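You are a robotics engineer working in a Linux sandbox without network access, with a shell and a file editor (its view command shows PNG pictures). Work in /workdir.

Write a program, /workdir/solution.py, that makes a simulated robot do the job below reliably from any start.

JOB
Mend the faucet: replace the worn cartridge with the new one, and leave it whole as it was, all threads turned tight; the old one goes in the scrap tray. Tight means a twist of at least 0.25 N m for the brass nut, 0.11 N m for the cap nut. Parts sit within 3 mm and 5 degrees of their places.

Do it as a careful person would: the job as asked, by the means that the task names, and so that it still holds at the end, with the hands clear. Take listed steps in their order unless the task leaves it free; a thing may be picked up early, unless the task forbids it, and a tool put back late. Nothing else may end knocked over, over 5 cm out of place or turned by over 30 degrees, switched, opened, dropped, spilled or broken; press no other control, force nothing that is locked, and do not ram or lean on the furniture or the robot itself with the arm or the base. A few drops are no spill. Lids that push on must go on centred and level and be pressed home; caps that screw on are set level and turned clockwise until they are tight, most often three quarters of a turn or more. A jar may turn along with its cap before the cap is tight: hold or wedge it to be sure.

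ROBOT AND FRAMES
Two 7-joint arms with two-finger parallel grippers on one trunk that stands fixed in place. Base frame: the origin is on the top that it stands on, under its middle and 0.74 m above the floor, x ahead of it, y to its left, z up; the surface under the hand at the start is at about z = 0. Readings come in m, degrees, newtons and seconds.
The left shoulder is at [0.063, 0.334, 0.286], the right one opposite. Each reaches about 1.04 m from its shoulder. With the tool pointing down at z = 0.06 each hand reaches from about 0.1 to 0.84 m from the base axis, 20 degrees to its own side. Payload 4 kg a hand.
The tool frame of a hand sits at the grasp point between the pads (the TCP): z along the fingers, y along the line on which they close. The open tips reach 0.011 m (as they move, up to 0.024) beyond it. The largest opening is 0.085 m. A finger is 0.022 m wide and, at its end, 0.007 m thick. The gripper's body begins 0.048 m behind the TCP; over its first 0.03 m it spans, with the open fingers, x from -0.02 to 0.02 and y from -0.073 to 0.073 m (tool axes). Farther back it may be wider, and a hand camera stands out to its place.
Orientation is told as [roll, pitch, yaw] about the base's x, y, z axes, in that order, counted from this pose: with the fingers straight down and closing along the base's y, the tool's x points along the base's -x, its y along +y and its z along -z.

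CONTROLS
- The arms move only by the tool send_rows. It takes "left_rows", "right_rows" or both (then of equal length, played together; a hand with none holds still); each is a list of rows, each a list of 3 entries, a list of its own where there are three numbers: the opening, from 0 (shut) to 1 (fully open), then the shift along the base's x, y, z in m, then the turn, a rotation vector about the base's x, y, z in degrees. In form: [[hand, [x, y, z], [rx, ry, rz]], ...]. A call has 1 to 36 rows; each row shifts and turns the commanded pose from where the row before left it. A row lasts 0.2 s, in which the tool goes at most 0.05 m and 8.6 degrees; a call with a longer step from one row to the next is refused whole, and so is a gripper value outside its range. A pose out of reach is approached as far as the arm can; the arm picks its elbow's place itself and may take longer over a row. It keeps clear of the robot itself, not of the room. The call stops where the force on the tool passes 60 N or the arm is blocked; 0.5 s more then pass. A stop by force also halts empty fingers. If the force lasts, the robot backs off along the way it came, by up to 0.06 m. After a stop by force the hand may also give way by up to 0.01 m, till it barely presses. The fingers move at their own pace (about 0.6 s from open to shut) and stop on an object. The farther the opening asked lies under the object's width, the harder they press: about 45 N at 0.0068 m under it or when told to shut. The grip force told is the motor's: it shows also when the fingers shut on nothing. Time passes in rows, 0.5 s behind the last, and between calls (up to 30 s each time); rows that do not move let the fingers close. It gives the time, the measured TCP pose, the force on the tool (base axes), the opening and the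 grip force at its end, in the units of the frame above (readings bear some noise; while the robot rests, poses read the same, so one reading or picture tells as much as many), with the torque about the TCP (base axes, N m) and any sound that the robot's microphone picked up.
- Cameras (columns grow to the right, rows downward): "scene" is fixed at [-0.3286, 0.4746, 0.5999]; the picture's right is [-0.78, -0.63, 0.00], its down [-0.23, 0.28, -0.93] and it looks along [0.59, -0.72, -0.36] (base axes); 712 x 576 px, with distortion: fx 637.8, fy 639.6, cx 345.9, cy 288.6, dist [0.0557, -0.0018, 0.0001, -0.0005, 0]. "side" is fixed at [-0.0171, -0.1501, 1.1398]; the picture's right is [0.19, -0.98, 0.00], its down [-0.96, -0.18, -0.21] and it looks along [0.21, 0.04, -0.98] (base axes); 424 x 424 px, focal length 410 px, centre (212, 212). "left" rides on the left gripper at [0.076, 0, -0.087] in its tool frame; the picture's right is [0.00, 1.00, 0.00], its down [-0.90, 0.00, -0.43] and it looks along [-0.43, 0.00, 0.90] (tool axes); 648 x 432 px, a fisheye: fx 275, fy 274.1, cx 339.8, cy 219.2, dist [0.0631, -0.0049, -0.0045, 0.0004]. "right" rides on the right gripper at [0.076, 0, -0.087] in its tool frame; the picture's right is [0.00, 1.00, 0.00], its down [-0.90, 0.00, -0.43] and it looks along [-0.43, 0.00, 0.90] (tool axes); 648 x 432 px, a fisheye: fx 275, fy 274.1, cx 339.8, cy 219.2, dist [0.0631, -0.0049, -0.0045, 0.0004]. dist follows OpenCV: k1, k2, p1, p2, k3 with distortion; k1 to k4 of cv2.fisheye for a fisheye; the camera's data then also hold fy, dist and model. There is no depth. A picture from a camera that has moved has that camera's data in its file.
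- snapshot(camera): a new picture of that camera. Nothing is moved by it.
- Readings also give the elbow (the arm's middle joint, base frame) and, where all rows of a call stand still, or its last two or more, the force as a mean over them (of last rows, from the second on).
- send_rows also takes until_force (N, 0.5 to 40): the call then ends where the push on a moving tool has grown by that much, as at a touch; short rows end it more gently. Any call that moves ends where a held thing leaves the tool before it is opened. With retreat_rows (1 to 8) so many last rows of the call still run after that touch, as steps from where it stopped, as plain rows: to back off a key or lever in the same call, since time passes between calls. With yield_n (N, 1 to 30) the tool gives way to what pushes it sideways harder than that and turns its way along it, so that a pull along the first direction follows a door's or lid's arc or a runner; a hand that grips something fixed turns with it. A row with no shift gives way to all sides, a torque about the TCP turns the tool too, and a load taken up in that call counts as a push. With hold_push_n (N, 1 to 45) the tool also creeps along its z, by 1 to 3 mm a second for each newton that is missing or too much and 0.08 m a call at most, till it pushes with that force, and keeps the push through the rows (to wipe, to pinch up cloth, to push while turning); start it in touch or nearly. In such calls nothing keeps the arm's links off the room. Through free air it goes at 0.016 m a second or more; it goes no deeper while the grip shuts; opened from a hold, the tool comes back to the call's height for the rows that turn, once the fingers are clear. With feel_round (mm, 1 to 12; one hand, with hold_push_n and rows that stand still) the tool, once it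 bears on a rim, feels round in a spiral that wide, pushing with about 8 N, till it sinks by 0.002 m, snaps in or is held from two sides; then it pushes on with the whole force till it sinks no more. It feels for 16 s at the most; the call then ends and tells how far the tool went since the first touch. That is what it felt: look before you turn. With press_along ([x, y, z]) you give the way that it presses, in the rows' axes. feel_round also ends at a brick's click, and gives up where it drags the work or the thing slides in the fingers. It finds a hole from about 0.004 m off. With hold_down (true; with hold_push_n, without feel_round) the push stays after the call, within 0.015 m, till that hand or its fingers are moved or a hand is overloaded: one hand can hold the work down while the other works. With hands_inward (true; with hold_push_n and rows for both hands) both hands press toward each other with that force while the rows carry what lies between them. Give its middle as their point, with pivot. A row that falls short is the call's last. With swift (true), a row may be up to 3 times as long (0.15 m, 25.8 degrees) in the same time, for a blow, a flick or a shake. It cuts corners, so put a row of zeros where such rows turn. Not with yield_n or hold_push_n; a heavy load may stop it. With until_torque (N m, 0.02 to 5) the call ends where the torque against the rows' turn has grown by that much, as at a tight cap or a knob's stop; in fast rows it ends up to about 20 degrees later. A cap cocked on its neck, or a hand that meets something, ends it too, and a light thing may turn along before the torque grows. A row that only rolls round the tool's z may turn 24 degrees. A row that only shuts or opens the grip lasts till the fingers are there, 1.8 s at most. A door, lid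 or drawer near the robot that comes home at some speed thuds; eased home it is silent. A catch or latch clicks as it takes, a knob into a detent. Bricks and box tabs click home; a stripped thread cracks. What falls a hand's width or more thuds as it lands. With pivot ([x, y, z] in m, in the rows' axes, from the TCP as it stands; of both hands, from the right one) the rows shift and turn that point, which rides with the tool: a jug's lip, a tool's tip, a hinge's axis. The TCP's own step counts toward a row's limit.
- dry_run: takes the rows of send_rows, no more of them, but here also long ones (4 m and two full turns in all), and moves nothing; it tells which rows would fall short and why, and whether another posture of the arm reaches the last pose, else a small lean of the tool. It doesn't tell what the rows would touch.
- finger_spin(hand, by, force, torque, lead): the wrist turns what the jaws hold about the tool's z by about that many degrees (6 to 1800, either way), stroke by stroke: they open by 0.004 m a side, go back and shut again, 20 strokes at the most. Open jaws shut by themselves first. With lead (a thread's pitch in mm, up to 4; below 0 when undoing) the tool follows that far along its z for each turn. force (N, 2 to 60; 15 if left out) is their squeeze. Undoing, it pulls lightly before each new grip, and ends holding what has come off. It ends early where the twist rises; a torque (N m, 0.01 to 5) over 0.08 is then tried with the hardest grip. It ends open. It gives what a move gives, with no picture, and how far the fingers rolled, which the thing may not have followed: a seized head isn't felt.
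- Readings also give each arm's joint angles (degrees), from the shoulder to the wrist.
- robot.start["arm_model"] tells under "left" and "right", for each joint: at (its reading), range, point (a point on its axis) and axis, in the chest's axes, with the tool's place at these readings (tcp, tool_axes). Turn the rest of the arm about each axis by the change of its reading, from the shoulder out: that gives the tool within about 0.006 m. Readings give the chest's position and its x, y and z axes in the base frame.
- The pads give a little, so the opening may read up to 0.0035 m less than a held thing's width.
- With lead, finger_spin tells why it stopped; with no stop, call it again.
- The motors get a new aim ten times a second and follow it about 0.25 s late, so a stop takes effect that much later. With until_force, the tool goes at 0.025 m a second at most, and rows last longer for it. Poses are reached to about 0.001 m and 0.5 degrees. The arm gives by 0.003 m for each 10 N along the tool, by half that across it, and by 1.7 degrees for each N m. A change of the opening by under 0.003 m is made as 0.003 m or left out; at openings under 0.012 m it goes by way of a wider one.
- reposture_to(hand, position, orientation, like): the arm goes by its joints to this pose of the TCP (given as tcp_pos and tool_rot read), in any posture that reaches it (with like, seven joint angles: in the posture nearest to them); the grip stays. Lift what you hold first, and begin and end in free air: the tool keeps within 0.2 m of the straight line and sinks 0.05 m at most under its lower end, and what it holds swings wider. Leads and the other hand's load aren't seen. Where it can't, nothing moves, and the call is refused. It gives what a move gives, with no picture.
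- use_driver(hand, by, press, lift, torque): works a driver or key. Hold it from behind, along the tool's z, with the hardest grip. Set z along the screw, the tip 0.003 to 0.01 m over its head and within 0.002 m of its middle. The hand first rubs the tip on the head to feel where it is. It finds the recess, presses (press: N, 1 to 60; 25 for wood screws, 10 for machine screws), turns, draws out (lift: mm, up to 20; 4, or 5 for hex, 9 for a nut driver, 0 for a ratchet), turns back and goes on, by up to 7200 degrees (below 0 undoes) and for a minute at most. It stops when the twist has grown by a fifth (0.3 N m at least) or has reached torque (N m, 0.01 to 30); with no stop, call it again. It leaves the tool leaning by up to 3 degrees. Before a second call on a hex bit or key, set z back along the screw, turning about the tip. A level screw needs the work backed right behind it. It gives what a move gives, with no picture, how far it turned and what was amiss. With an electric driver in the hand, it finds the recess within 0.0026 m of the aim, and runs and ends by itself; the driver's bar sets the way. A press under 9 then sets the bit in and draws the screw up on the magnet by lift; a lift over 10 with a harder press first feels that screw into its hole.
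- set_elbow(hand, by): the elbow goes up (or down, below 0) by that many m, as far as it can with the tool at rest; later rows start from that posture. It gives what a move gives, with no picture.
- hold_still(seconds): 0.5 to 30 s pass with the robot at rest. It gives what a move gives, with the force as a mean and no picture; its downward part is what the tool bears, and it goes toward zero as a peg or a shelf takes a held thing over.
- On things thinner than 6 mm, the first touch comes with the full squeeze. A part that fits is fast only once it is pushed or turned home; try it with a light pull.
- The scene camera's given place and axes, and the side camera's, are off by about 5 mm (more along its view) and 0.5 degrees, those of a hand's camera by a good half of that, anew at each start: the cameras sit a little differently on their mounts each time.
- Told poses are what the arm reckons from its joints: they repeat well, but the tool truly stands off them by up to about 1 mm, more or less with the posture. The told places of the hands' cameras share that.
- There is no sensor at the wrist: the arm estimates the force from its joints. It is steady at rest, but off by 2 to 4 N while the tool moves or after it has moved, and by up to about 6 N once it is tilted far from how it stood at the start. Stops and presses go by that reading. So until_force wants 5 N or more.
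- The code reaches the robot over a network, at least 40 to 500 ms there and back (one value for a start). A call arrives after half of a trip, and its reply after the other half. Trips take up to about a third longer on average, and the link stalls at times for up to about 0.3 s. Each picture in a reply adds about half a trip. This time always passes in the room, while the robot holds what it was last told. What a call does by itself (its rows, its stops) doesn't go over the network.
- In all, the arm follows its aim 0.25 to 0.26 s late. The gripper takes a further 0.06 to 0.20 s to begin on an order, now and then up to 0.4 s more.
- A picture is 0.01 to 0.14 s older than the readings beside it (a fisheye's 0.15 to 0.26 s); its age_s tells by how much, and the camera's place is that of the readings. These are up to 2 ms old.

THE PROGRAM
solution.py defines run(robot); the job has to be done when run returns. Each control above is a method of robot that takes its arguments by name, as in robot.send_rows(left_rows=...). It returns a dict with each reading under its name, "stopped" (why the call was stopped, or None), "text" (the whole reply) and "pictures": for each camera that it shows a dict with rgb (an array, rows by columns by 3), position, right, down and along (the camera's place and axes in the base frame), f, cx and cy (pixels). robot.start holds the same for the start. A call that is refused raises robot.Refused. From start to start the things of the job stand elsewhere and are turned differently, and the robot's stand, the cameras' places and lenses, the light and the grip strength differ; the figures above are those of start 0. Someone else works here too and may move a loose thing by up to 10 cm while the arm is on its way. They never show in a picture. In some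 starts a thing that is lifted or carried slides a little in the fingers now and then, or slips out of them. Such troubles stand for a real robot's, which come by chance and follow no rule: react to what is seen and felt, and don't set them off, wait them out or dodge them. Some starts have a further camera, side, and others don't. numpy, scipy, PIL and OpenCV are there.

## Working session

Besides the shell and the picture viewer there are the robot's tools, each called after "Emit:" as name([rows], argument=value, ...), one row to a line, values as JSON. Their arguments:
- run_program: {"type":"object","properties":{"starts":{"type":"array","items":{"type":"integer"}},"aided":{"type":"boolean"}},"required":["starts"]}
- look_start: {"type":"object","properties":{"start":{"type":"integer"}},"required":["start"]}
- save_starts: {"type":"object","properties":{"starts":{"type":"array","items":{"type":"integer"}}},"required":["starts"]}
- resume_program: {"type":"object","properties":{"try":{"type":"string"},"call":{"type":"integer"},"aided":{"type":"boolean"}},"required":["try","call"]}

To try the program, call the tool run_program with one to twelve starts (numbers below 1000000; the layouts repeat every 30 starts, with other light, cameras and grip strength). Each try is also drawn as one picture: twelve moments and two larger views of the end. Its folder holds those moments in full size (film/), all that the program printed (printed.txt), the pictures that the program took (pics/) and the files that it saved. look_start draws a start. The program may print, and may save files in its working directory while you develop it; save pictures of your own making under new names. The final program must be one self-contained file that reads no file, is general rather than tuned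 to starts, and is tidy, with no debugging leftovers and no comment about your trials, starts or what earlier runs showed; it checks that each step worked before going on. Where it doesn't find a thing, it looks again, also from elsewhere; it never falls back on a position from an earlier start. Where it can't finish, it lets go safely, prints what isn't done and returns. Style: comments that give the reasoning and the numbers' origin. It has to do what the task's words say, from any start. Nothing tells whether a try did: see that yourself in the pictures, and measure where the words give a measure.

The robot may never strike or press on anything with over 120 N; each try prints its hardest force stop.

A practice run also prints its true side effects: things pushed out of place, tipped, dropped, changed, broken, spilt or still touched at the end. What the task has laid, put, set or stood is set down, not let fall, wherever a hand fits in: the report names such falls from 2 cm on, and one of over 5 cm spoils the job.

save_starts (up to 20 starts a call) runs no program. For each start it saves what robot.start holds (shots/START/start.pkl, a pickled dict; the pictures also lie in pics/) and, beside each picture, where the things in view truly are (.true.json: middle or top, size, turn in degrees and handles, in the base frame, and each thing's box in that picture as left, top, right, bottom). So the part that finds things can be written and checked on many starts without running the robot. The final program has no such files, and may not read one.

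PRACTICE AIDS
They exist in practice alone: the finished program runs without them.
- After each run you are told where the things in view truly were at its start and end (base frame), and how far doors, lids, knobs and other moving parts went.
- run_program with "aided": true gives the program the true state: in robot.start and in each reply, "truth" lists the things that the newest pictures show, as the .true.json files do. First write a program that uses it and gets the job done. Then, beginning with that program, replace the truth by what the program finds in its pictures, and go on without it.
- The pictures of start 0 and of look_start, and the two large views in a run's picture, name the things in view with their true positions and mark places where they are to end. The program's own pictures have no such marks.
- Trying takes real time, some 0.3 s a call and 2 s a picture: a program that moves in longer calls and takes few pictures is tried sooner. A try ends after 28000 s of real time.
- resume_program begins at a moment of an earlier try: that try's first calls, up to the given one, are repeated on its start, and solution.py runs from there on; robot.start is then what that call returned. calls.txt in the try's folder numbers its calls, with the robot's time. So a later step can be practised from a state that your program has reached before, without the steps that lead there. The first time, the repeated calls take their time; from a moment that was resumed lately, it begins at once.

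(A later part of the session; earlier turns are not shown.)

Emit:
run_program(starts=[112,113,114,115,116,117,118,119,120,121,122,123], aided=false)

```text
start 112: the program ran to its end; ended at 632 s after 284 calls; force stops 0; side effects: none; picture: runs/026_start112/film.png
truly, at the start (base frame, m): new cartridge middle [0.055, -0.111, 0.05], turned 178.0 degrees; trim dome middle [0.275, 0.05, 0.145], turned -90.0 degrees; faucet lever middle [0.275, 0.088, 0.176], turned -90.0 degrees; cap nut middle [0.275, 0.05, 0.197], turned -90.0 degrees; scrap top [0.423, -0.043, 0.004], turned 173.0 degrees; scrap tray middle [0.423, -0.043, 0.016], turned 173.0 degrees
truly, at the end (base frame, m): new cartridge middle [0.275, 0.05, 0.148], turned 147.0 degrees; trim dome middle [0.275, 0.05, 0.145], turned -119.0 degrees; faucet lever middle [0.276, 0.087, 0.176], turned -91.0 degrees; cap nut middle [0.275, 0.05, 0.197], turned -33.0 degrees; worn cartridge middle [0.423, -0.045, 0.054], turned -111.0 degrees; scrap top [0.423, -0.043, 0.004], turned 173.0 degrees; scrap tray middle [0.423, -0.043, 0.016], turned 173.0 degrees
The faucet is mended.

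start 113: the program ran to its end; ended at 692 s after 303 calls; force stops 0; side effects: none; picture: runs/026_start113/film.png
truly, at the start (base frame, m): new cartridge middle [0.267, -0.173, 0.05], turned -94.0 degrees; trim dome middle [0.275, -0.05, 0.145], turned -90.0 degrees; faucet lever middle [0.275, -0.012, 0.176], turned -90.0 degrees; cap nut middle [0.275, -0.05, 0.197], turned -90.0 degrees; scrap top [0.328, -0.302, 0.004], turned -96.0 degrees; leaflet middle [0.512, 0.096, 0.133], turned -99.0 degrees; scrap tray middle [0.328, -0.302, 0.016], turned -96.0 degrees; supply hose carton middle [0.65, -0.32, 0.038], turned -85.0 degrees
truly, at the end (base frame, m): new cartridge middle [0.275, -0.05, 0.148], turned -79.0 degrees; trim dome middle [0.275, -0.05, 0.145], turned -117.0 degrees; faucet lever middle [0.275, -0.013, 0.176], turned -89.0 degrees; cap nut middle [0.275, -0.05, 0.197], turned -28.0 degrees; worn cartridge middle [0.331, -0.296, 0.054], turned -127.0 degrees; scrap top [0.328, -0.302, 0.004], turned -96.0 degrees; leaflet middle [0.512, 0.096, 0.133], turned -99.0 degrees; scrap tray middle [0.328, -0.302, 0.016], turned -96.0 degrees
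The faucet is mended.

start 114: the program ran to its end; ended at 631 s after 280 calls; force stops 0; side effects: none; picture: runs/026_start114/film.png
truly, at the start (base frame, m): new cartridge middle [0.124, -0.071, 0.05], turned 59.0 degrees; trim dome middle [0.275, -0.1, 0.145], turned -90.0 degrees; faucet lever middle [0.275, -0.062, 0.176], turned -90.0 degrees; cap nut middle [0.275, -0.1, 0.197], turned -90.0 degrees; scrap top [0.381, -0.274, 0.004], turned -87.0 degrees; leaflet middle [0.56, 0.165, 0.133], turned -71.0 degrees
truly, at the end (base frame, m): new cartridge middle [0.275, -0.1, 0.148], turned 27.0 degrees; trim dome middle [0.275, -0.1, 0.145], turned -100.0 degrees; faucet lever middle [0.276, -0.063, 0.176], turned -91.0 degrees; cap nut middle [0.275, -0.1, 0.197], turned -53.0 degrees; worn cartridge middle [0.378, -0.271, 0.054], turned -128.0 degrees; scrap top [0.381, -0.274, 0.004], turned -87.0 degrees; scrap tray middle [0.381, -0.274, 0.016], turned -87.0 degrees
The faucet is mended.

start 115: the program ran to its end; ended at 648 s after 278 calls; force stops 0; side effects: none; picture: runs/026_start115/film.png
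truly, at the start (base frame, m): new cartridge middle [0.216, -0.129, 0.05], turned 89.0 degrees; trim dome middle [0.325, 0.1, 0.145], turned -90.0 degrees; faucet lever middle [0.325, 0.138, 0.176], turned -90.0 degrees; cap nut middle [0.325, 0.1, 0.197], turned -90.0 degrees; scrap top [0.468, -0.078, 0.004], turned -57.0 degrees; scrap tray middle [0.468, -0.078, 0.016], turned -57.0 degrees; supply hose carton middle [0.7, -0.17, 0.038], turned -85.0 degrees; leaflet middle [0.586, 0.269, 0.133], turned -103.0 degrees
truly, at the end (base frame, m): new cartridge middle [0.325, 0.1, 0.148], turned 89.0 degrees; trim dome middle [0.325, 0.1, 0.145], turned -105.0 degrees; faucet lever middle [0.325, 0.137, 0.176], turned -90.0 degrees; cap nut middle [0.325, 0.1, 0.197], turned -26.0 degrees; worn cartridge middle [0.466, -0.076, 0.054], turned -114.0 degrees; scrap top [0.468, -0.078, 0.004], turned -57.0 degrees; leaflet middle [0.586, 0.269, 0.133], turned -103.0 degrees; scrap tray middle [0.468, -0.078, 0.016], turned -57.0 degrees
The faucet is mended.

start 116: the program ran to its end; ended at 635 s after 274 calls; force stops 0; side effects: none; picture: runs/026_start116/film.png
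truly, at the start (base frame, m): new cartridge middle [0.215, -0.468, 0.05], turned -32.0 degrees; trim dome middle [0.275, -0.2, 0.145], turned -90.0 degrees; faucet lever middle [0.275, -0.162, 0.176], turned -90.0 degrees; cap nut middle [0.275, -0.2, 0.197], turned -90.0 degrees; scrap top [0.416, -0.339, 0.004], turned -120.0 degrees; leaflet middle [0.615, 0.121, 0.133], turned -96.0 degrees
truly, at the end (base frame, m): new cartridge middle [0.275, -0.2, 0.148], turned 43.0 degrees; trim dome middle [0.275, -0.2, 0.145], turned -77.0 degrees; faucet lever middle [0.275, -0.162, 0.176], turned -90.0 degrees; cap nut middle [0.275, -0.2, 0.197], turned -16.0 degrees; worn cartridge middle [0.414, -0.336, 0.054], turned -121.0 degrees; scrap top [0.416, -0.339, 0.004], turned -120.0 degrees; scrap tray middle [0.416, -0.339, 0.016], turned -120.0 degrees
The faucet is mended.

start 117: the program ran to its end; ended at 635 s after 291 calls; force stops 0; side effects: none; picture: runs/026_start117/film.png
truly, at the start (base frame, m): new cartridge middle [0.187, -0.27, 0.05], turned -40.0 degrees; trim dome middle [0.225, -0.1, 0.145], turned -90.0 degrees; faucet lever middle [0.225, -0.062, 0.176], turned -90.0 degrees; cap nut middle [0.225, -0.1, 0.197], turned -90.0 degrees; scrap top [0.23, -0.392, 0.004], turned -91.0 degrees; supply hose carton middle [0.6, -0.37, 0.038], turned -85.0 degrees
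truly, at the end (base frame, m): new cartridge middle [0.225, -0.1, 0.148], turned -10.0 degrees; trim dome middle [0.225, -0.1, 0.145], turned -90.0 degrees; faucet lever middle [0.225, -0.063, 0.176], turned -90.0 degrees; cap nut middle [0.225, -0.1, 0.197], turned -28.0 degrees; worn cartridge middle [0.23, -0.384, 0.054], turned 121.0 degrees; scrap top [0.23, -0.392, 0.004], turned -91.0 degrees; scrap tray middle [0.23, -0.392, 0.016], turned -91.0 degrees; leaflet middle [0.493, 0.278, 0.133], turned -104.0 degrees
The faucet is mended.

start 118: the program ran to its end; ended at 657 s after 280 calls; force stops 0; side effects: none; picture: runs/026_start118/film.png
truly, at the start (base frame, m): new cartridge middle [0.201, 0.136, 0.05], turned 82.0 degrees; trim dome middle [0.325, 0.1, 0.145], turned -90.0 degrees; faucet lever middle [0.325, 0.138, 0.176], turned -90.0 degrees; cap nut middle [0.325, 0.1, 0.197], turned -90.0 degrees; scrap top [0.234, -0.07, 0.004], turned 81.0 degrees
truly, at the end (base frame, m): new cartridge middle [0.325, 0.1, 0.148], turned 67.0 degrees; trim dome middle [0.325, 0.1, 0.145], turned -90.0 degrees; faucet lever middle [0.324, 0.137, 0.176], turned -89.0 degrees; cap nut middle [0.325, 0.1, 0.197], turned -26.0 degrees; worn cartridge middle [0.234, -0.068, 0.054], turned -86.0 degrees; scrap top [0.234, -0.07, 0.004], turned 81.0 degrees; scrap tray middle [0.234, -0.07, 0.016], turned 81.0 degrees
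The faucet is mended.

start 119: the program ran to its end; ended at 731 s after 320 calls; force stops 0; side effects: none; picture: runs/026_start119/film.png
truly, at the start (base frame, m): new cartridge middle [0.407, -0.011, 0.05], turned 73.0 degrees; trim dome middle [0.325, 0.1, 0.145], turned -90.0 degrees; faucet lever middle [0.325, 0.138, 0.176], turned -90.0 degrees; cap nut middle [0.325, 0.1, 0.197], turned -90.0 degrees; scrap top [0.208, -0.132, 0.004], turned 86.0 degrees; scrap tray middle [0.208, -0.132, 0.016], turned 86.0 degrees
truly, at the end (base frame, m): new cartridge middle [0.325, 0.1, 0.148], turned 88.0 degrees; trim dome middle [0.325, 0.1, 0.145], turned -94.0 degrees; faucet lever middle [0.325, 0.138, 0.176], turned -89.0 degrees; cap nut middle [0.325, 0.1, 0.197], turned -27.0 degrees; worn cartridge middle [0.206, -0.129, 0.054], turned -89.0 degrees; scrap top [0.208, -0.132, 0.004], turned 86.0 degrees; leaflet middle [0.621, 0.265, 0.133], turned -85.0 degrees; scrap tray middle [0.208, -0.132, 0.016], turned 86.0 degrees
new cartridge: it slipped out of the fingers
The faucet is mended.

start 120: the program ran to its end; ended at 673 s after 285 calls; force stops 0; side effects: none; picture: runs/026_start120/film.png
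truly, at the start (base frame, m): new cartridge middle [0.089, -0.229, 0.05], turned 107.0 degrees; trim dome middle [0.275, -0.2, 0.145], turned -90.0 degrees; faucet lever middle [0.275, -0.162, 0.176], turned -90.0 degrees; cap nut middle [0.275, -0.2, 0.197], turned -90.0 degrees; scrap top [0.376, -0.348, 0.004], turned -123.0 degrees; leaflet middle [0.554, -0.003, 0.133], turned -79.0 degrees; scrap tray middle [0.376, -0.348, 0.016], turned -123.0 degrees
truly, at the end (base frame, m): new cartridge middle [0.275, -0.2, 0.148], turned 62.0 degrees; trim dome middle [0.275, -0.2, 0.145], turned -105.0 degrees; faucet lever middle [0.276, -0.163, 0.176], turned -91.0 degrees; cap nut middle [0.275, -0.2, 0.197], turned -25.0 degrees; worn cartridge middle [0.378, -0.344, 0.054], turned -120.0 degrees; scrap top [0.376, -0.348, 0.004], turned -123.0 degrees; scrap tray middle [0.376, -0.348, 0.016], turned -123.0 degrees; leaflet middle [0.554, -0.003, 0.133], turned -79.0 degrees
The faucet is mended.

start 121: the program ran to its end; ended at 573 s after 259 calls; force stops 0; side effects: mf worn was dropped, not set down; picture: runs/026_start121/film.png
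truly, at the start (base frame, m): new cartridge middle [0.226, 0.006, 0.05], turned 70.0 degrees; trim dome middle [0.275, 0.15, 0.145], turned -90.0 degrees; faucet lever middle [0.275, 0.188, 0.176], turned -90.0 degrees; cap nut middle [0.275, 0.15, 0.197], turned -90.0 degrees; scrap top [0.052, 0.163, 0.004], turned -121.0 degrees; leaflet middle [0.562, 0.374, 0.133], turned -91.0 degrees; supply hose carton middle [0.65, -0.12, 0.038], turned -85.0 degrees
truly, at the end (base frame, m): new cartridge middle [0.081, 0.179, 0.054], turned 10.0 degrees; brass nut middle [0.411, -0.259, 0.009], turned -89.0 degrees; trim dome middle [0.351, -0.17, 0.016], turned -120.0 degrees; faucet lever middle [0.402, -0.05, 0.013], turned -149.0 degrees; cap nut middle [0.4, 0.021, 0.008], turned -43.0 degrees; worn cartridge middle [0.21, 0.04, 0.018], turned -114.0 degrees; scrap top [0.052, 0.163, 0.004], turned -121.0 degrees
worn cartridge: it slipped out of the fingers
new cartridge: it is nowhere to be seen
Gave up: it is nowhere to be seen. Not done: fit the new cartridge, fit the brass nut, fit the dome, fit the lever, fit the cap nut.

start 122: the program ran to its end; ended at 644 s after 272 calls; force stops 0; side effects: none; picture: runs/026_start122/film.png
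truly, at the start (base frame, m): new cartridge middle [0.457, -0.095, 0.05], turned 6.0 degrees; trim dome middle [0.325, -0.1, 0.145], turned -90.0 degrees; faucet lever middle [0.325, -0.062, 0.176], turned -90.0 degrees; cap nut middle [0.325, -0.1, 0.197], turned -90.0 degrees; scrap top [0.357, -0.332, 0.004], turned -91.0 degrees; leaflet middle [0.635, 0.055, 0.133], turned -79.0 degrees
truly, at the end (base frame, m): new cartridge middle [0.325, -0.1, 0.148], turned 21.0 degrees; trim dome middle [0.325, -0.1, 0.145], turned -90.0 degrees; faucet lever middle [0.326, -0.063, 0.176], turned -92.0 degrees; cap nut middle [0.325, -0.1, 0.197], turned -25.0 degrees; worn cartridge middle [0.359, -0.328, 0.054], turned -134.0 degrees; scrap top [0.357, -0.332, 0.004], turned -91.0 degrees; scrap tray middle [0.357, -0.332, 0.016], turned -91.0 degrees; leaflet middle [0.635, 0.055, 0.133], turned -79.0 degrees
The faucet is mended.

start 123: the program ran to its end; ended at 664 s after 278 calls; force stops 0; side effects: none; picture: runs/026_start123/film.png
truly, at the start (base frame, m): new cartridge middle [0.166, -0.375, 0.05], turned 156.0 degrees; trim dome middle [0.225, -0.15, 0.145], turned -90.0 degrees; faucet lever middle [0.225, -0.112, 0.176], turned -90.0 degrees; cap nut middle [0.225, -0.15, 0.197], turned -90.0 degrees; scrap top [0.402, -0.3, 0.004], turned -86.0 degrees; leaflet middle [0.533, 0.112, 0.133], turned -101.0 degrees; supply hose carton middle [0.6, -0.42, 0.038], turned -85.0 degrees; scrap tray middle [0.402, -0.3, 0.016], turned -86.0 degrees
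truly, at the end (base frame, m): new cartridge middle [0.225, -0.15, 0.148], turned -129.0 degrees; trim dome middle [0.225, -0.15, 0.145], turned -108.0 degrees; faucet lever middle [0.225, -0.112, 0.176], turned -90.0 degrees; cap nut middle [0.225, -0.15, 0.197], turned -29.0 degrees; worn cartridge middle [0.402, -0.297, 0.054], turned -135.0 degrees; scrap top [0.402, -0.3, 0.004], turned -86.0 degrees; scrap tray middle [0.402, -0.3, 0.016], turned -86.0 degrees
The faucet is mended.
```

```bash
cd /workdir; md5sum solution.py bak/solution_026.py; ls runs/026_start121 runs/026_start121/pics | head -120; cat runs/026_start121/printed.txt; wc -l runs/026_start121/calls.txt
```

```text
7a1a7dd86e1c057b5c7edd67dde6850a  solution.py
7a1a7dd86e1c057b5c7edd67dde6850a  bak/solution_026.py
runs/026_start121:
calls.txt
film
film.png
pics
printed.txt
solution.py

runs/026_start121/pics:
000_left.json
000_left.png
000_right.json
000_right.png
000_scene.json
000_scene.png
000_side.json
000_side.png
007_right.json
007_right.png
009_right.json
009_right.png
012_right.json
012_right.png
015_right.json
015_right.png
018_right.json
018_right.png
020_right.json
020_right.png
023_right.json
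023_right.png
025_right.json
025_right.png
028_right.json
028_right.png
061_right.json
061_right.png
067_right.json
067_right.png
077_right.json
077_right.png
083_right.json
083_right.png
092_right.json
092_right.png
098_right.json
098_right.png
127_right.json
127_right.png
133_right.json
133_right.png
144_right.json
144_right.png
147_right.json
147_right.png
152_right.json
152_right.png
156_right.json
156_right.png
176_right.json
176_right.png
182_right.json
182_right.png
204_right.json
204_right.png
208_right.json
208_right.png
211_right.json
211_right.png
213_right.json
213_right.png
220_right.json
220_right.png
221_right.json
221_right.png
224_right.json
224_right.png
225_right.json
225_right.png
230_right.json
230_right.png
232_right.json
232_right.png
235_right.json
235_right.png
239_right.json
239_right.png
243_right.json
243_right.png
246_right.json
246_right.png
250_right.json
250_right.png
255_right.json
255_right.png
260_right.json
260_right.png
263_right.json
263_right.png
267_right.json
267_right.png
271_right.json
271_right.png
275_right.json
275_right.png
278_right.json
278_right.png
281_right.json
281_right.png
285_right.json
285_right.png
288_right.json
288_right.png
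292_right.json
292_right.png
296_right.json
296_right.png
299_right.json
299_right.png
worn cartridge: it slipped out of the fingers
new cartridge: it is nowhere to be seen
Gave up: it is nowhere to be seen. Not done: fit the new cartridge, fit the brass nut, fit the dome, fit the lever, fit the cap nut.
259 runs/026_start121/calls.txt
```

View /workdir/runs/026_start121/film.png

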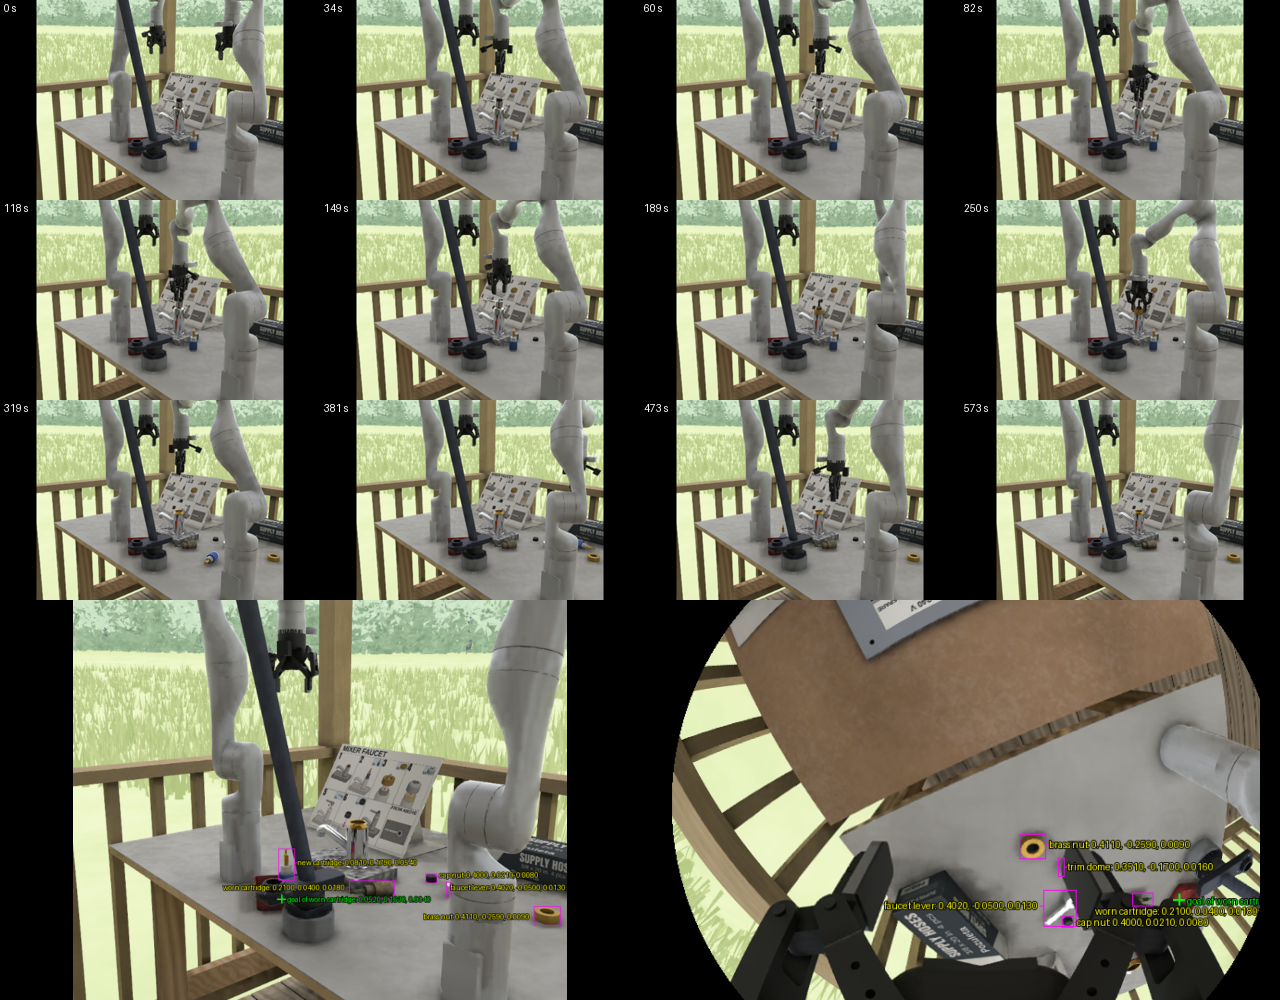

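```bash
cd /workdir; sed -n 150,215p runs/026_start121/calls.txt | cut -c1-220; python - <<'E'
from PIL import Image, ImageDraw
import glob
names=['204','208','211','213','220','221']
ims=[Image.open(f'runs/026_start121/pics/{n}_right.png').convert('RGB') for n in names]
W,H=ims[0].size
o=Image.new('RGB',(W*2,H*3))
for k,(im,n) in enumerate(zip(ims,names)):
    ImageDraw.Draw(im).text((5,5),n,fill=(255,255,0)); o.paste(im,((k%2)*W,(k//2)*H))
o.save('tmp/s121.png')
E
```

```text
150 391.5 s send_rows
151 396.1 s send_rows
152 397.6 s send_rows
153 399.7 s send_rows
154 402.5 s send_rows
155 403.6 s send_rows
156 406.1 s send_rows
157 407.7 s send_rows
158 411.7 s send_rows
159 413.2 s send_rows
160 415.3 s send_rows
161 418.3 s send_rows
162 419.6 s send_rows
163 421.6 s send_rows
164 422.9 s send_rows
165 424.8 s send_rows
166 427.2 s send_rows
167 428.7 s send_rows
168 428.8 s snapshot
169 430.6 s send_rows
170 433.2 s send_rows
171 434.6 s send_rows
172 434.8 s snapshot
173 438.2 s send_rows
174 440.1 s send_rows
175 440.2 s snapshot
176 443.6 s send_rows
177 443.8 s snapshot
178 445.1 s send_rows
179 448.4 s send_rows
180 449.5 s send_rows
181 451.6 s send_rows
182 454.8 s send_rows
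183 454.9 s snapshot
184 455.4 s snapshot
185 458.0 s set_elbow
186 459.1 s send_rows
187 459.3 s snapshot
188 459.8 s snapshot
189 462.1 s send_rows
190 465.4 s send_rows
191 466.7 s send_rows
192 468.1 s send_rows
193 468.3 s snapshot
194 470.1 s send_rows
195 470.2 s snapshot
196 473.0 s send_rows
197 473.1 s snapshot
198 474.6 s send_rows
199 478.0 s send_rows
200 479.1 s send_rows
201 479.2 s snapshot
202 480.9 s send_rows
203 483.9 s send_rows
204 484.9 s send_rows
205 485.1 s snapshot
206 486.9 s send_rows
207 488.0 s send_rows
208 488.1 s snapshot
209 490.2 s send_rows
210 495.8 s send_rows
211 496.8 s send_rows
212 497.0 s snapshot
213 498.6 s send_rows
214 501.7 s send_rows
215 502.8 s send_rows
```

View /workdir/tmp/s121.png

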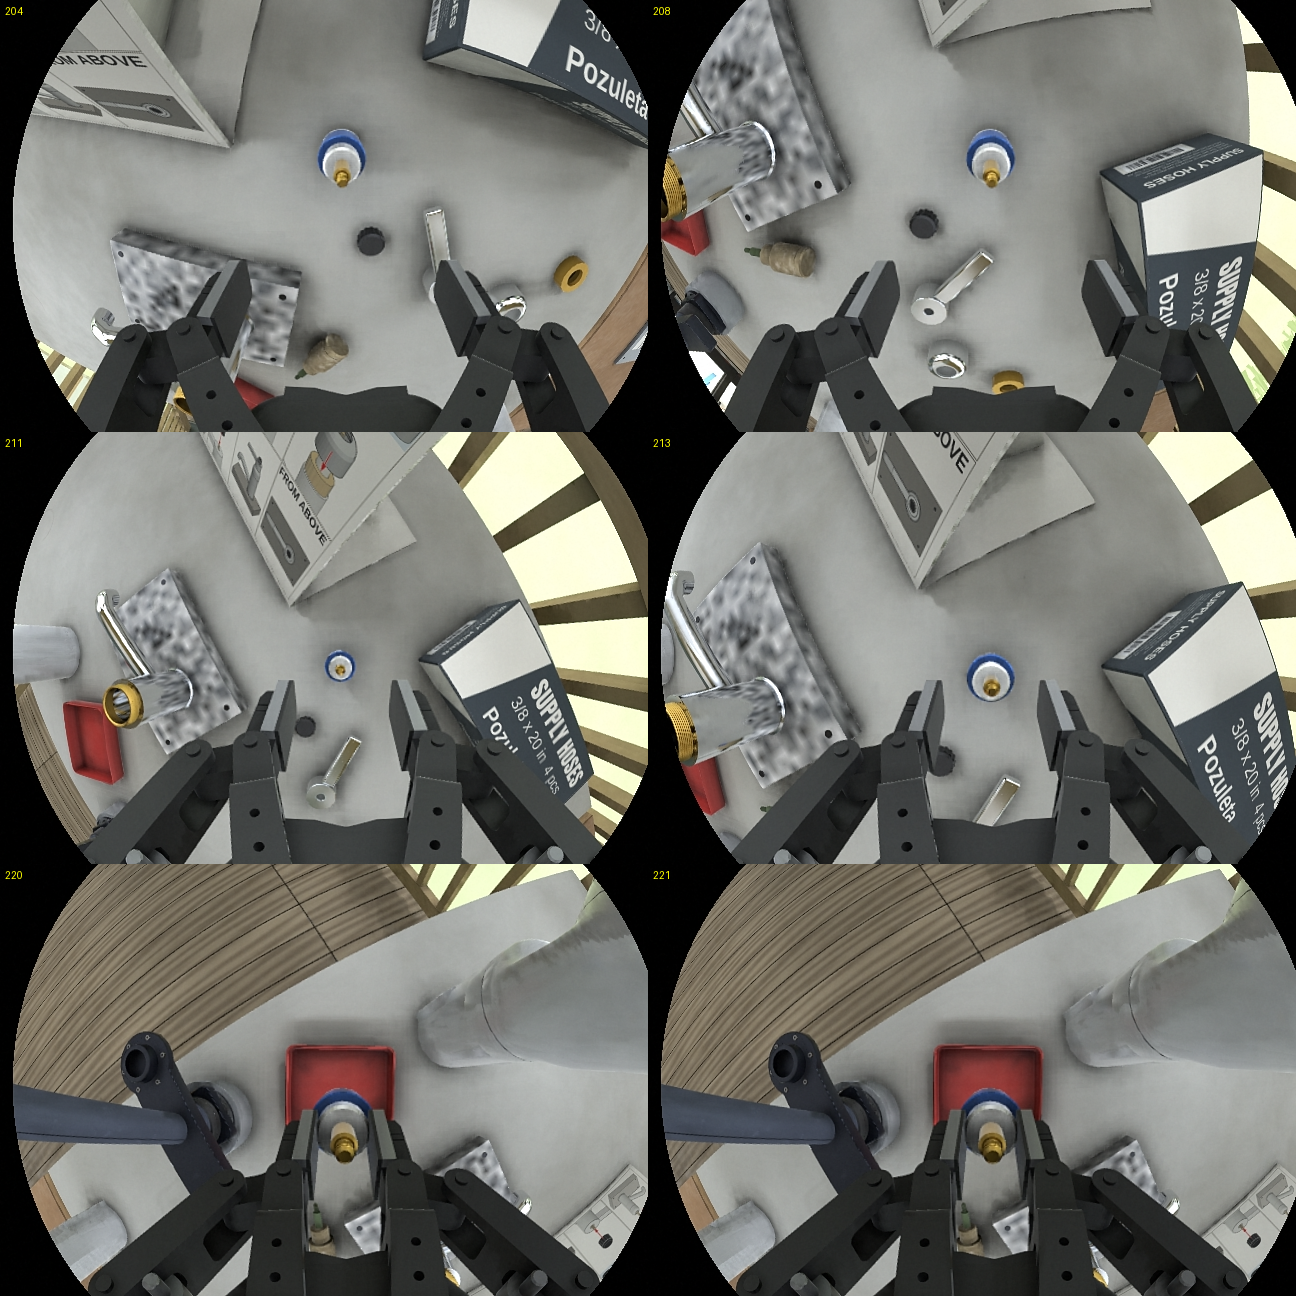

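```bash
cd /workdir; sed -n 108,150p runs/026_start121/calls.txt | cut -c1-220 | tr '\n' ';'; python - <<'E'
from PIL import Image, ImageDraw
import glob
names=['144','147','152','156','176','182']
ims=[Image.open(f'runs/026_start121/pics/{n}_right.png').convert('RGB') for n in names]
W,H=ims[0].size
o=Image.new('RGB',(W*2,H*3))
for k,(im,n) in enumerate(zip(ims,names)):
    ImageDraw.Draw(im).text((5,5),n,fill=(255,255,0)); o.paste(im,((k%2)*W,(k//2)*H))
o.save('tmp/s121b.png')
E
ls dev; cat dev/build.sh; cat dev/tail.py
```

```text
108 299.0 s send_rows;109 301.1 s send_rows;110 302.5 s send_rows;111 303.8 s send_rows;112 305.2 s send_rows;113 309.4 s send_rows;114 309.6 s snapshot;115 313.7 s send_rows;116 314.8 s send_rows;117 314.9 s snapshot;118 319.4 s set_elbow;119 321.5 s send_rows;120 323.1 s send_rows;121 323.2 s snapshot;122 325.2 s send_rows;123 330.1 s send_rows;124 331.5 s send_rows;125 331.7 s snapshot;126 341.6 s send_rows;127 344.3 s send_rows;128 346.4 s send_rows;129 349.5 s send_rows;130 350.6 s send_rows;131 353.0 s send_rows;132 356.0 s send_rows;133 358.1 s send_rows;134 360.9 s send_rows;135 362.4 s send_rows;136 364.4 s send_rows;137 365.7 s send_rows;138 367.6 s send_rows;139 369.2 s send_rows;140 373.9 s send_rows;141 375.4 s send_rows;142 376.8 s send_rows;143 377.0 s snapshot;144 378.7 s send_rows;145 380.8 s set_elbow;146 384.7 s send_rows;147 386.2 s send_rows;148 386.3 s snapshot;149 389.9 s send_rows;150 391.5 s send_rows;build.sh
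drop.py
drop2.py
drop3.py
drop4.py
drop5.py
e1.py
e10.py
e11.py
e2.py
e3.py
e4.py
e5.py
e6.py
e7.py
e8.py
e9.py
fake.py
ih.py
job0.py
lib0.py
mont.py
pr.sh
sh.py
shapes.py
short.sh
stat.py
t_cal.py
t_cal2.py
t_d2.py
t_d3.py
t_d4.py
t_diff.py
t_dome.py
t_fake.py
t_geo.py
t_geo2.py
t_geo3.py
t_hand.py
t_ih2.py
t_ih3.py
t_inhand.py
t_lev.py
t_lie.py
t_lie2.py
t_lie3.py
t_lie4.py
t_map.py
t_map2.py
t_neg.py
t_noise.py
t_pad.py
t_part.py
t_reg.py
t_self.py
t_slab.py
t_sp.py
t_srch.py
t_survey.py
t_tilt.py
t_turn.py
t_turn2.py
t_turn3.py
tail.py
unused.py
v0.py
v1.py
v2.py
cd /workdir; cat src/*.py $1 > solution.py; python -m py_compile solution.py && wc -l solution.py


# ======== debug tail ========
import pickle, time, traceback, builtins, os
LOG=open('log.txt','w'); SHOTS=[]; TRUTH={}; NOTES=[]; DEPTH=[0]; CUR=[None]
TN={CAP:'cap nut',LEVER:'faucet lever',DOME:'trim dome',NUT:'brass nut',WORN:'worn cartridge',NEW:'new cartridge'}
def log(*a): builtins.print(' '*DEPTH[0]+' '.join(map(str,a)),file=LOG,flush=True)
def print(*a): log('PRINT',*a); NOTES.append(' '.join(map(str,a))[:110])
def mm(v): return np.round(np.asarray(v)*1000,1).tolist()
def tr(r):
    for t in r.get('truth') or []: TRUTH[t['name']]=t
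def tstr(part):
    t=TRUTH.get(TN[part]); return '' if not t else 'TRUE %s yaw %s tilt %s z %s'%(t['centre'][:2],t['yaw'],t['tilt'],t['foot_top_z'])
def pstr(p): return None if p is None else '%s yaw %.1f tilt %.1f'%(mm(p[:3,3]),bearing(p[:,0]),angle_between(p[:3,2],UP))
_n=Arm._note; WALL=[time.time(),3600]
def _note(s,r):
    if time.time()-WALL[0]>WALL[1]: raise RuntimeError('wall guard')
    h=s.side; e=(np.array(r[h+'_tcp_pos'])-s.aim[:3,3]); tr(r)
    st=(r['stopped'] or '').replace('the force on the tool changed by as much as was asked','TOUCH').split('; the commanded')[0].replace('stopped in row ','r').replace(' (right hand)','')
    log('t',r['t'],mm(r[h+'_tcp_pos']),'e',mm(e),r[h+'_tool_rot'],'F',r[h+'_wrist_force'],'Tz',r[h+'_torque'][2],'op',r[h+'_opening'],'g',r[h+'_grasp_force'],'j',np.round(r[h+'_joint angles']).astype(int).tolist(),st,*[l for l in r['text'].splitlines() if 'heard' in l or 'short' in l])
    return _n(s,r)
Arm._note=_note
_snap=None
_look=Eye.look
def look(s):
    v=_look(s); p=v.lens
    SHOTS.append(dict(pic=dict(p,rgb=cv2.imencode('.png',p['rgb'])[1]),tool=v.tool,gap=v.gap,mount=v.mount,truth=list(TRUTH.values()),part=CUR[0] and CUR[0].name,t=s.arm.reply['t']))
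    log('SHOT',len(SHOTS)-1); return v
Eye.look=look
def wrap(owner,name,after=None):
    f=owner[name] if isinstance(owner,dict) else getattr(owner,name)
    def g(*a,**k):
        parts=[x for x in a if isinstance(x,Part)]
        if parts: CUR[0]=parts[0]
        if not after: log(name.upper(),*[p.name for p in parts])
        DEPTH[0]+=1; t0=time.time()
        try: r=f(*a,**k)
        finally: DEPTH[0]-=1
        if after: log(name,*after(r,*a),'(%.1fs)'%(time.time()-t0))
        return r
    if isinstance(owner,dict): owner[name]=g
    else: setattr(owner,name,g)
for n in 'survey search take take_off unscrew screw_on carry put_down set_on press_home remove scrap fit let_go close_on examine turn_over'.split(): wrap(Job,n)
wrap(Arm,'feel')
G=globals()
wrap(G,'find_faucet',lambda r,*a:(pstr(r[0]),'score %.2f'%r[1],tstr(CAP)))
wrap(G,'calibrate',lambda r,*a:(pstr(r),tstr(CAP)))
wrap(G,'find_tray',lambda r,*a:(pstr(r),[TRUTH.get('scrap tray',{}).get(k) for k in ('centre','yaw')]))
wrap(G,'find_blue',lambda r,*a:(pstr(r),tstr(NEW)))
wrap(G,'find_on_faucet',lambda r,v,p,*a:(p.name,pstr(r[0]),'share %.2f'%r[1],tstr(p)))
wrap(G,'find_in_hand',lambda r,v,p,h:(p.name,'d',mm(placed(r[0],p.pinch*UP)-placed(h,p.pinch*UP)),np.round(turn_between(h,r[0]),1).tolist(),'share %.2f'%r[1],pstr(v.tool@r[0]),tstr(p)))
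wrap(G,'find_loose',lambda r,v,p,l,pts,*b:(p.name,pstr(r[0]),'share %.2f'%r[1],tstr(p),'views %d lies %d pts %d'%(len(v),len(l),len(pts))))
_pt=Job.plan_turn
def plan_turn(s,p,pl,look_ahead=True):
    t0=time.time(); r=_pt(s,p,pl,look_ahead)
    if look_ahead: log('plan_turn',p.name,'cost %.3f'%r[0],*(() if r[1] is None else ('tilts %.0f %.0f'%tuple(angle_between(q[:3,2],-UP)*np.sign(q[2,0]) for q in r[1:]),'end',pstr(r[2]@np.linalg.inv(r[1])@pl))),'(%.1fs)'%(time.time()-t0))
    return r
Job.plan_turn=plan_turn
wrap(Job,'plan',lambda r,s,p,*a:(p.name,'tilt %.0f roll %.0f'%(angle_between(r[0][:3,2],-UP),s.arm.roll_of(r[0]))))
JOBS=[]; _init=Job.__init__
def init(s,robot): _init(s,robot); JOBS.append(s)
Job.__init__=init
class Spy:
    def __init__(s,r): s._r=r
    def __getattr__(s,n): return getattr(s._r,n)
    def snapshot(s,**k):
        r=s._r.snapshot(**k); tr(r); return r
_run=run
def run(robot):
    t0=WALL[0]=time.time(); tr(robot.start)
    try: _run(Spy(robot))
    except Exception as e: log(traceback.format_exc()); NOTES.append('CRASH '+repr(e))
    j=JOBS[0]; pickle.dump(SHOTS,open('shots.pkl','wb'))
    if j.bench: cv2.imwrite('map.png',np.clip(j.bench.to_strange*2000+60*(j.bench.to_strange>0),0,255).astype(np.uint8))
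    for p in TN: log('END',p.name,tstr(p))
    builtins.print('t=%.0f wall=%.0f'%(j.arm.reply['t'],time.time()-t0),' | '.join(NOTES))
```

View /workdir/tmp/s121b.png

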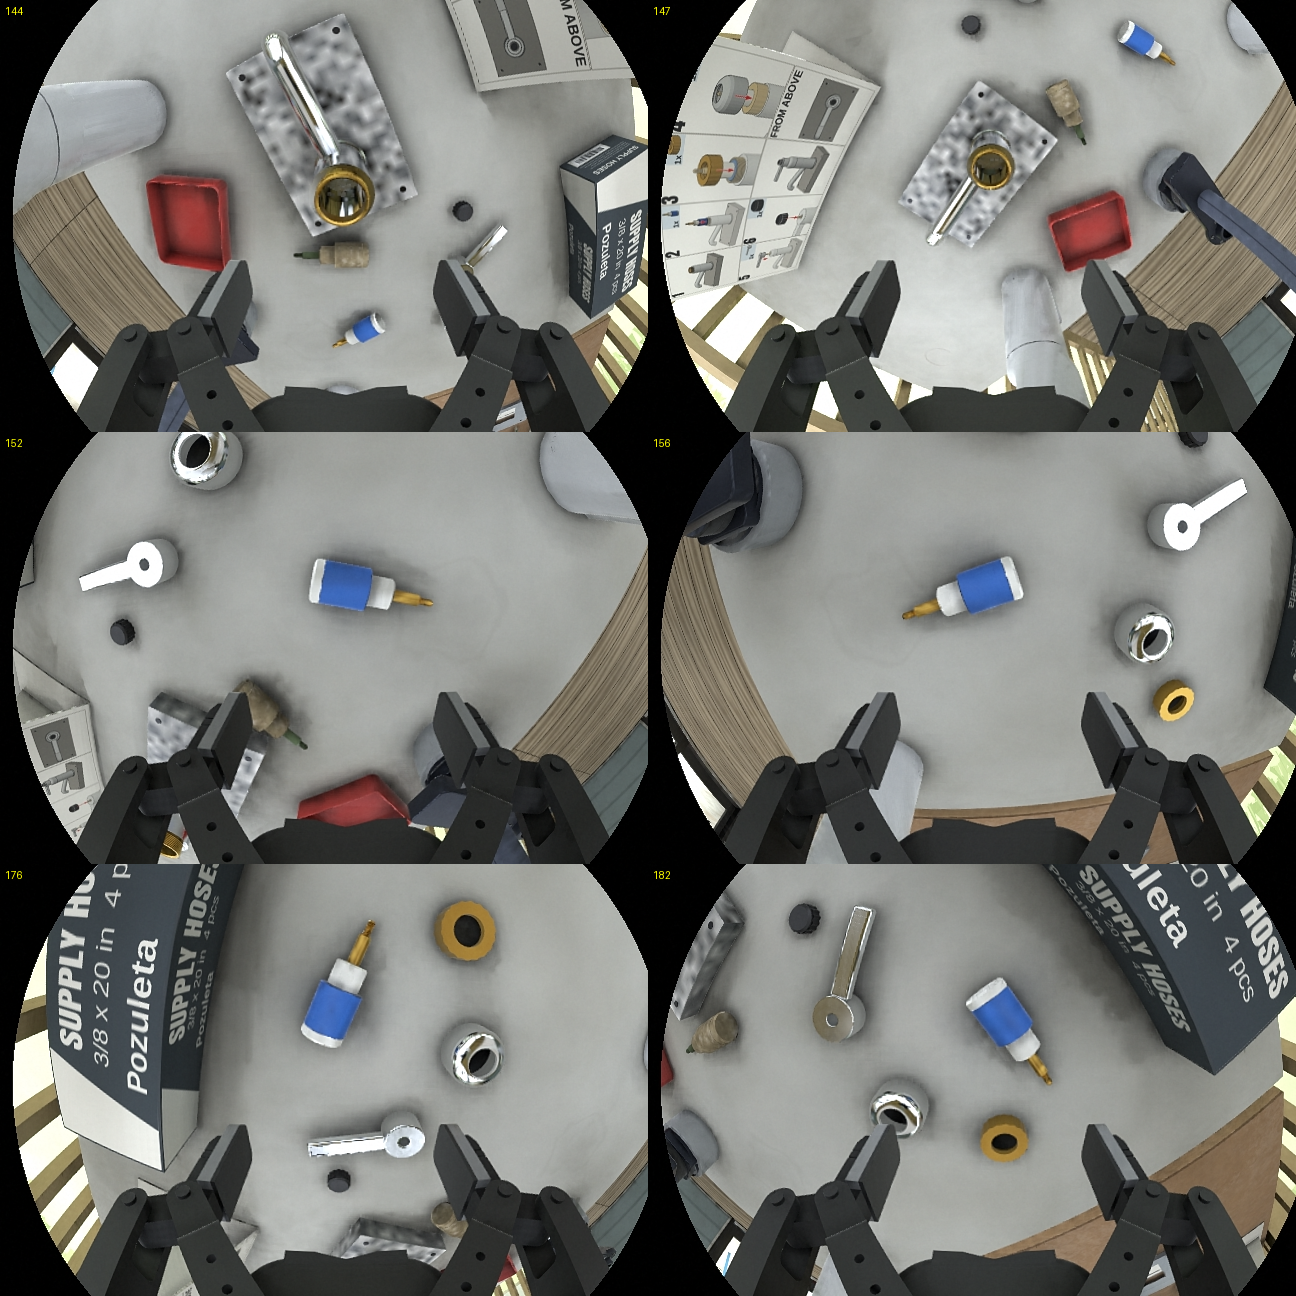

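```bash
cd /workdir; grep -l -i "slip" runs/*/printed.txt | while read f; do d=$(dirname $f); h=$(grep -c "DROP\|harness" $d/solution.py); echo "$d harness=$h: $(tr '\n' ' ' < $f | cut -c1-200)"; done | grep "harness=0"; ls runs | sed 's/_start.*//' | sort | uniq -c | tr '\n' ' '; cat dev/drop5.py; cat dev/fake.py | head -80
```

```text
runs/010_start8 harness=0:     t 7.3 l [0.3003, 0.5001, 0.4197] e [0.3, 0.1, -0.3] [0.2, 0.0, -144.8] F [0.4, -0.2, 0.0] Tz 0.03 op 0.0853 g 0.0 j [-32, -3, 4, 88, 0, 94, 0]    snap 2 survey None     t 16.7 r [0.3698, -0.42, 0.
runs/014_start67 harness=0: t=623 wall=1808 brass nut: it slipped out of the fingers | The faucet is mended. 
runs/014_start71 harness=0: t=694 wall=2056 brass nut: it slipped out of the fingers | lever: it slipped out of the fingers | cap nut: the fingers shut to 13 mm, not on it | The faucet is mended. 
runs/016_start93 harness=0: worn cartridge: it slipped out of the fingers The faucet is mended. 
runs/016_start99 harness=0: lever: it slipped out of the fingers The faucet is mended. 
runs/026_start119 harness=0: new cartridge: it slipped out of the fingers The faucet is mended. 
runs/026_start121 harness=0: worn cartridge: it slipped out of the fingers new cartridge: it is nowhere to be seen Gave up: it is nowhere to be seen. Not done: fit the new cartridge, fit the brass nut, fit the dome, fit the lever
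      1 003       1 004       1 005       1 006       1 007       1 008       2 009      12 010       4 011      12 012       1 013      12 014      12 015      10 016       1 017       2 018       1 019       2 020       4 021       4 022      12 023      10 024      10 025      12 026 
# ======== parts are let fall from a leaning hand till they land badly, and have to be stood up again ========
def _run(robot):
    job=Job(robot); job.survey(); arm=job.arm; b=job.bench; rng=np.random.default_rng(int(abs(b.faucet[0,3])*1e7))
    def truth(part):
        robot.snapshot(camera='right'); return TRUTH.get(TN[part],{})
    for part in (CAP,LEVER,DOME):
        job.persist(job.take_off_test,part); done=0
        try:
            for attempt in range(4 if part in TESTED else 0):
                if not arm.holding: job.take(part,job.spots(part))
                goal=job.carry(job.spots(part)); z=rng.uniform(0.09,0.12)
                C=[at_height(p,z)@frame(rotation=turned(v)) for p in all_round(goal) for v in (([-50,0,0],[50,0,0]) if part is LEVER else ([0,-65,0],))]
                pose=min(C,key=lambda p:job.cost(p,b.blocks(part),WIDEST)+job.cost(at_height(p,TRAVEL),b.blocks(part),WIDEST)+(abs(arm.roll_of(p))>140)+1e-4*abs(arm.roll_of(p)-arm.roll_of(goal))+rng.uniform(0,0.003))
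                job.travel(pose); arm.move(pose)
                log('DROP',part.name); w=(arm.holding+0.008)/WIDEST; v=[*rng.normal(0,0.003,2),0]; r=[*rng.normal(0,1,2),0]
                arm.reply=robot.send_rows(right_rows=[[arm.gap/WIDEST,v,r]]+[[w,v,r]]*3); arm.aim=arm.pose; arm.holding=None; arm.set_gap(WIDEST); robot.hold_still(seconds=1.5); arm.rise(TRAVEL); job.travel(goal)
                t=truth(part); tilt=t.get('tilt',90)
                if tilt<30 and attempt<3:
                    b.places[part]=frame([*t['centre'][:2],0]); place=job.examine(part,part.lies,b.places[part][:3,3],0.05)[0]
                    if place is not None: b.places[part]=place; NOTES.append('up'); continue
                b.places[part]=job.search(part,arm.pose); seen=angle_between(b.places[part][:3,2],UP)
                NOTES.append('%s %s seen %.0f'%(part.name[:3],TRUTH.get(TN[part],{}).get('tilt'),seen))
                job.persist(lambda p:job.take(p,job.spots(p)),part)
                NOTES.append('=>%s'%truth(part).get('tilt')); done+=1
                if done>=1: break
            if not arm.holding: job.take(part,job.spots(part))
            job.put_down(job.carry(job.spots(part)))
        except Trouble as e:
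            NOTES.append('FAILED %s: %s'%(part.name,e)); job.let_go()
            if b.on_faucet(b.places[part]): b.places[part]=frame([2,2,0])
    job.let_go()
Job.take_off_test=lambda s,p:s.take(p,s.spots(p))
TESTED=(LEVER,DOME)
WALL[1]=3000
_to=Job.turn_over
def turn_over(s,part):
    _to(s,part); NOTES.append('T%.0f'%angle_between(s.bench.places[part][:3,2],UP))
Job.turn_over=turn_over
# kinematic stand-in for the robot: catches coding slips before a real try
import pickle,sys,json,glob,numpy as np
from scipy.spatial.transform import Rotation as Rot
class Fake:
    class Refused(Exception): pass
    def __init__(s,n):
        s.start=pickle.load(open(f'/workdir/shots/{n}/start.pkl','rb')); T={}
        for f in glob.glob(f'/workdir/shots/{n}/pics/*.true.json'):
            d=json.load(open(f)); d=d['things'] if isinstance(d,dict) else d
            for t in d: T[t['name']]=t
        s.start['truth']=list(T.values()); s.r=dict(s.start); s.r['stopped']=None; s.r['text']=''; s.calls=0
    def send_rows(s,until_force=None,**k):
        for key,rows in k.items():
            h=key[:-5]; assert 1<=len(rows)<=36
            p=np.array(s.r[h+'_tcp_pos']); R=Rot.from_euler('xyz',s.r[h+'_tool_rot'],degrees=True)
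            for o,d,rv in rows:
                assert np.linalg.norm(d)<=0.05 and (np.linalg.norm(rv)<=8.6 or (np.hypot(*rv[:2])<.3 and abs(rv[2])<=24))
                p=p+d; R=Rot.from_rotvec(rv,degrees=True)*R
            w=o*0.085
            if w<s.r[h+'_opening']-0.02 : w+=0.014
            elif w<s.r[h+'_opening'] and abs(w+0.014-s.r[h+'_opening'])<1e-6: w+=0.014
            s.r=dict(s.r,**{h+'_tcp_pos':np.round(p,4).tolist(),h+'_tool_rot':np.round(R.as_euler('xyz',degrees=True),1).tolist(),h+'_opening':w},t=round(s.r['t']+0.2*len(rows)+0.7,1))
        return s.r
    def reposture_to(s,hand,position,orientation,like):
        s.r=dict(s.r,**{hand+'_tcp_pos':position,hand+'_tool_rot':orientation}); return s.r
    def snapshot(s,camera): return s.r
    def hold_still(s,seconds): return s.r
    def set_elbow(s,**k): return s.r
```

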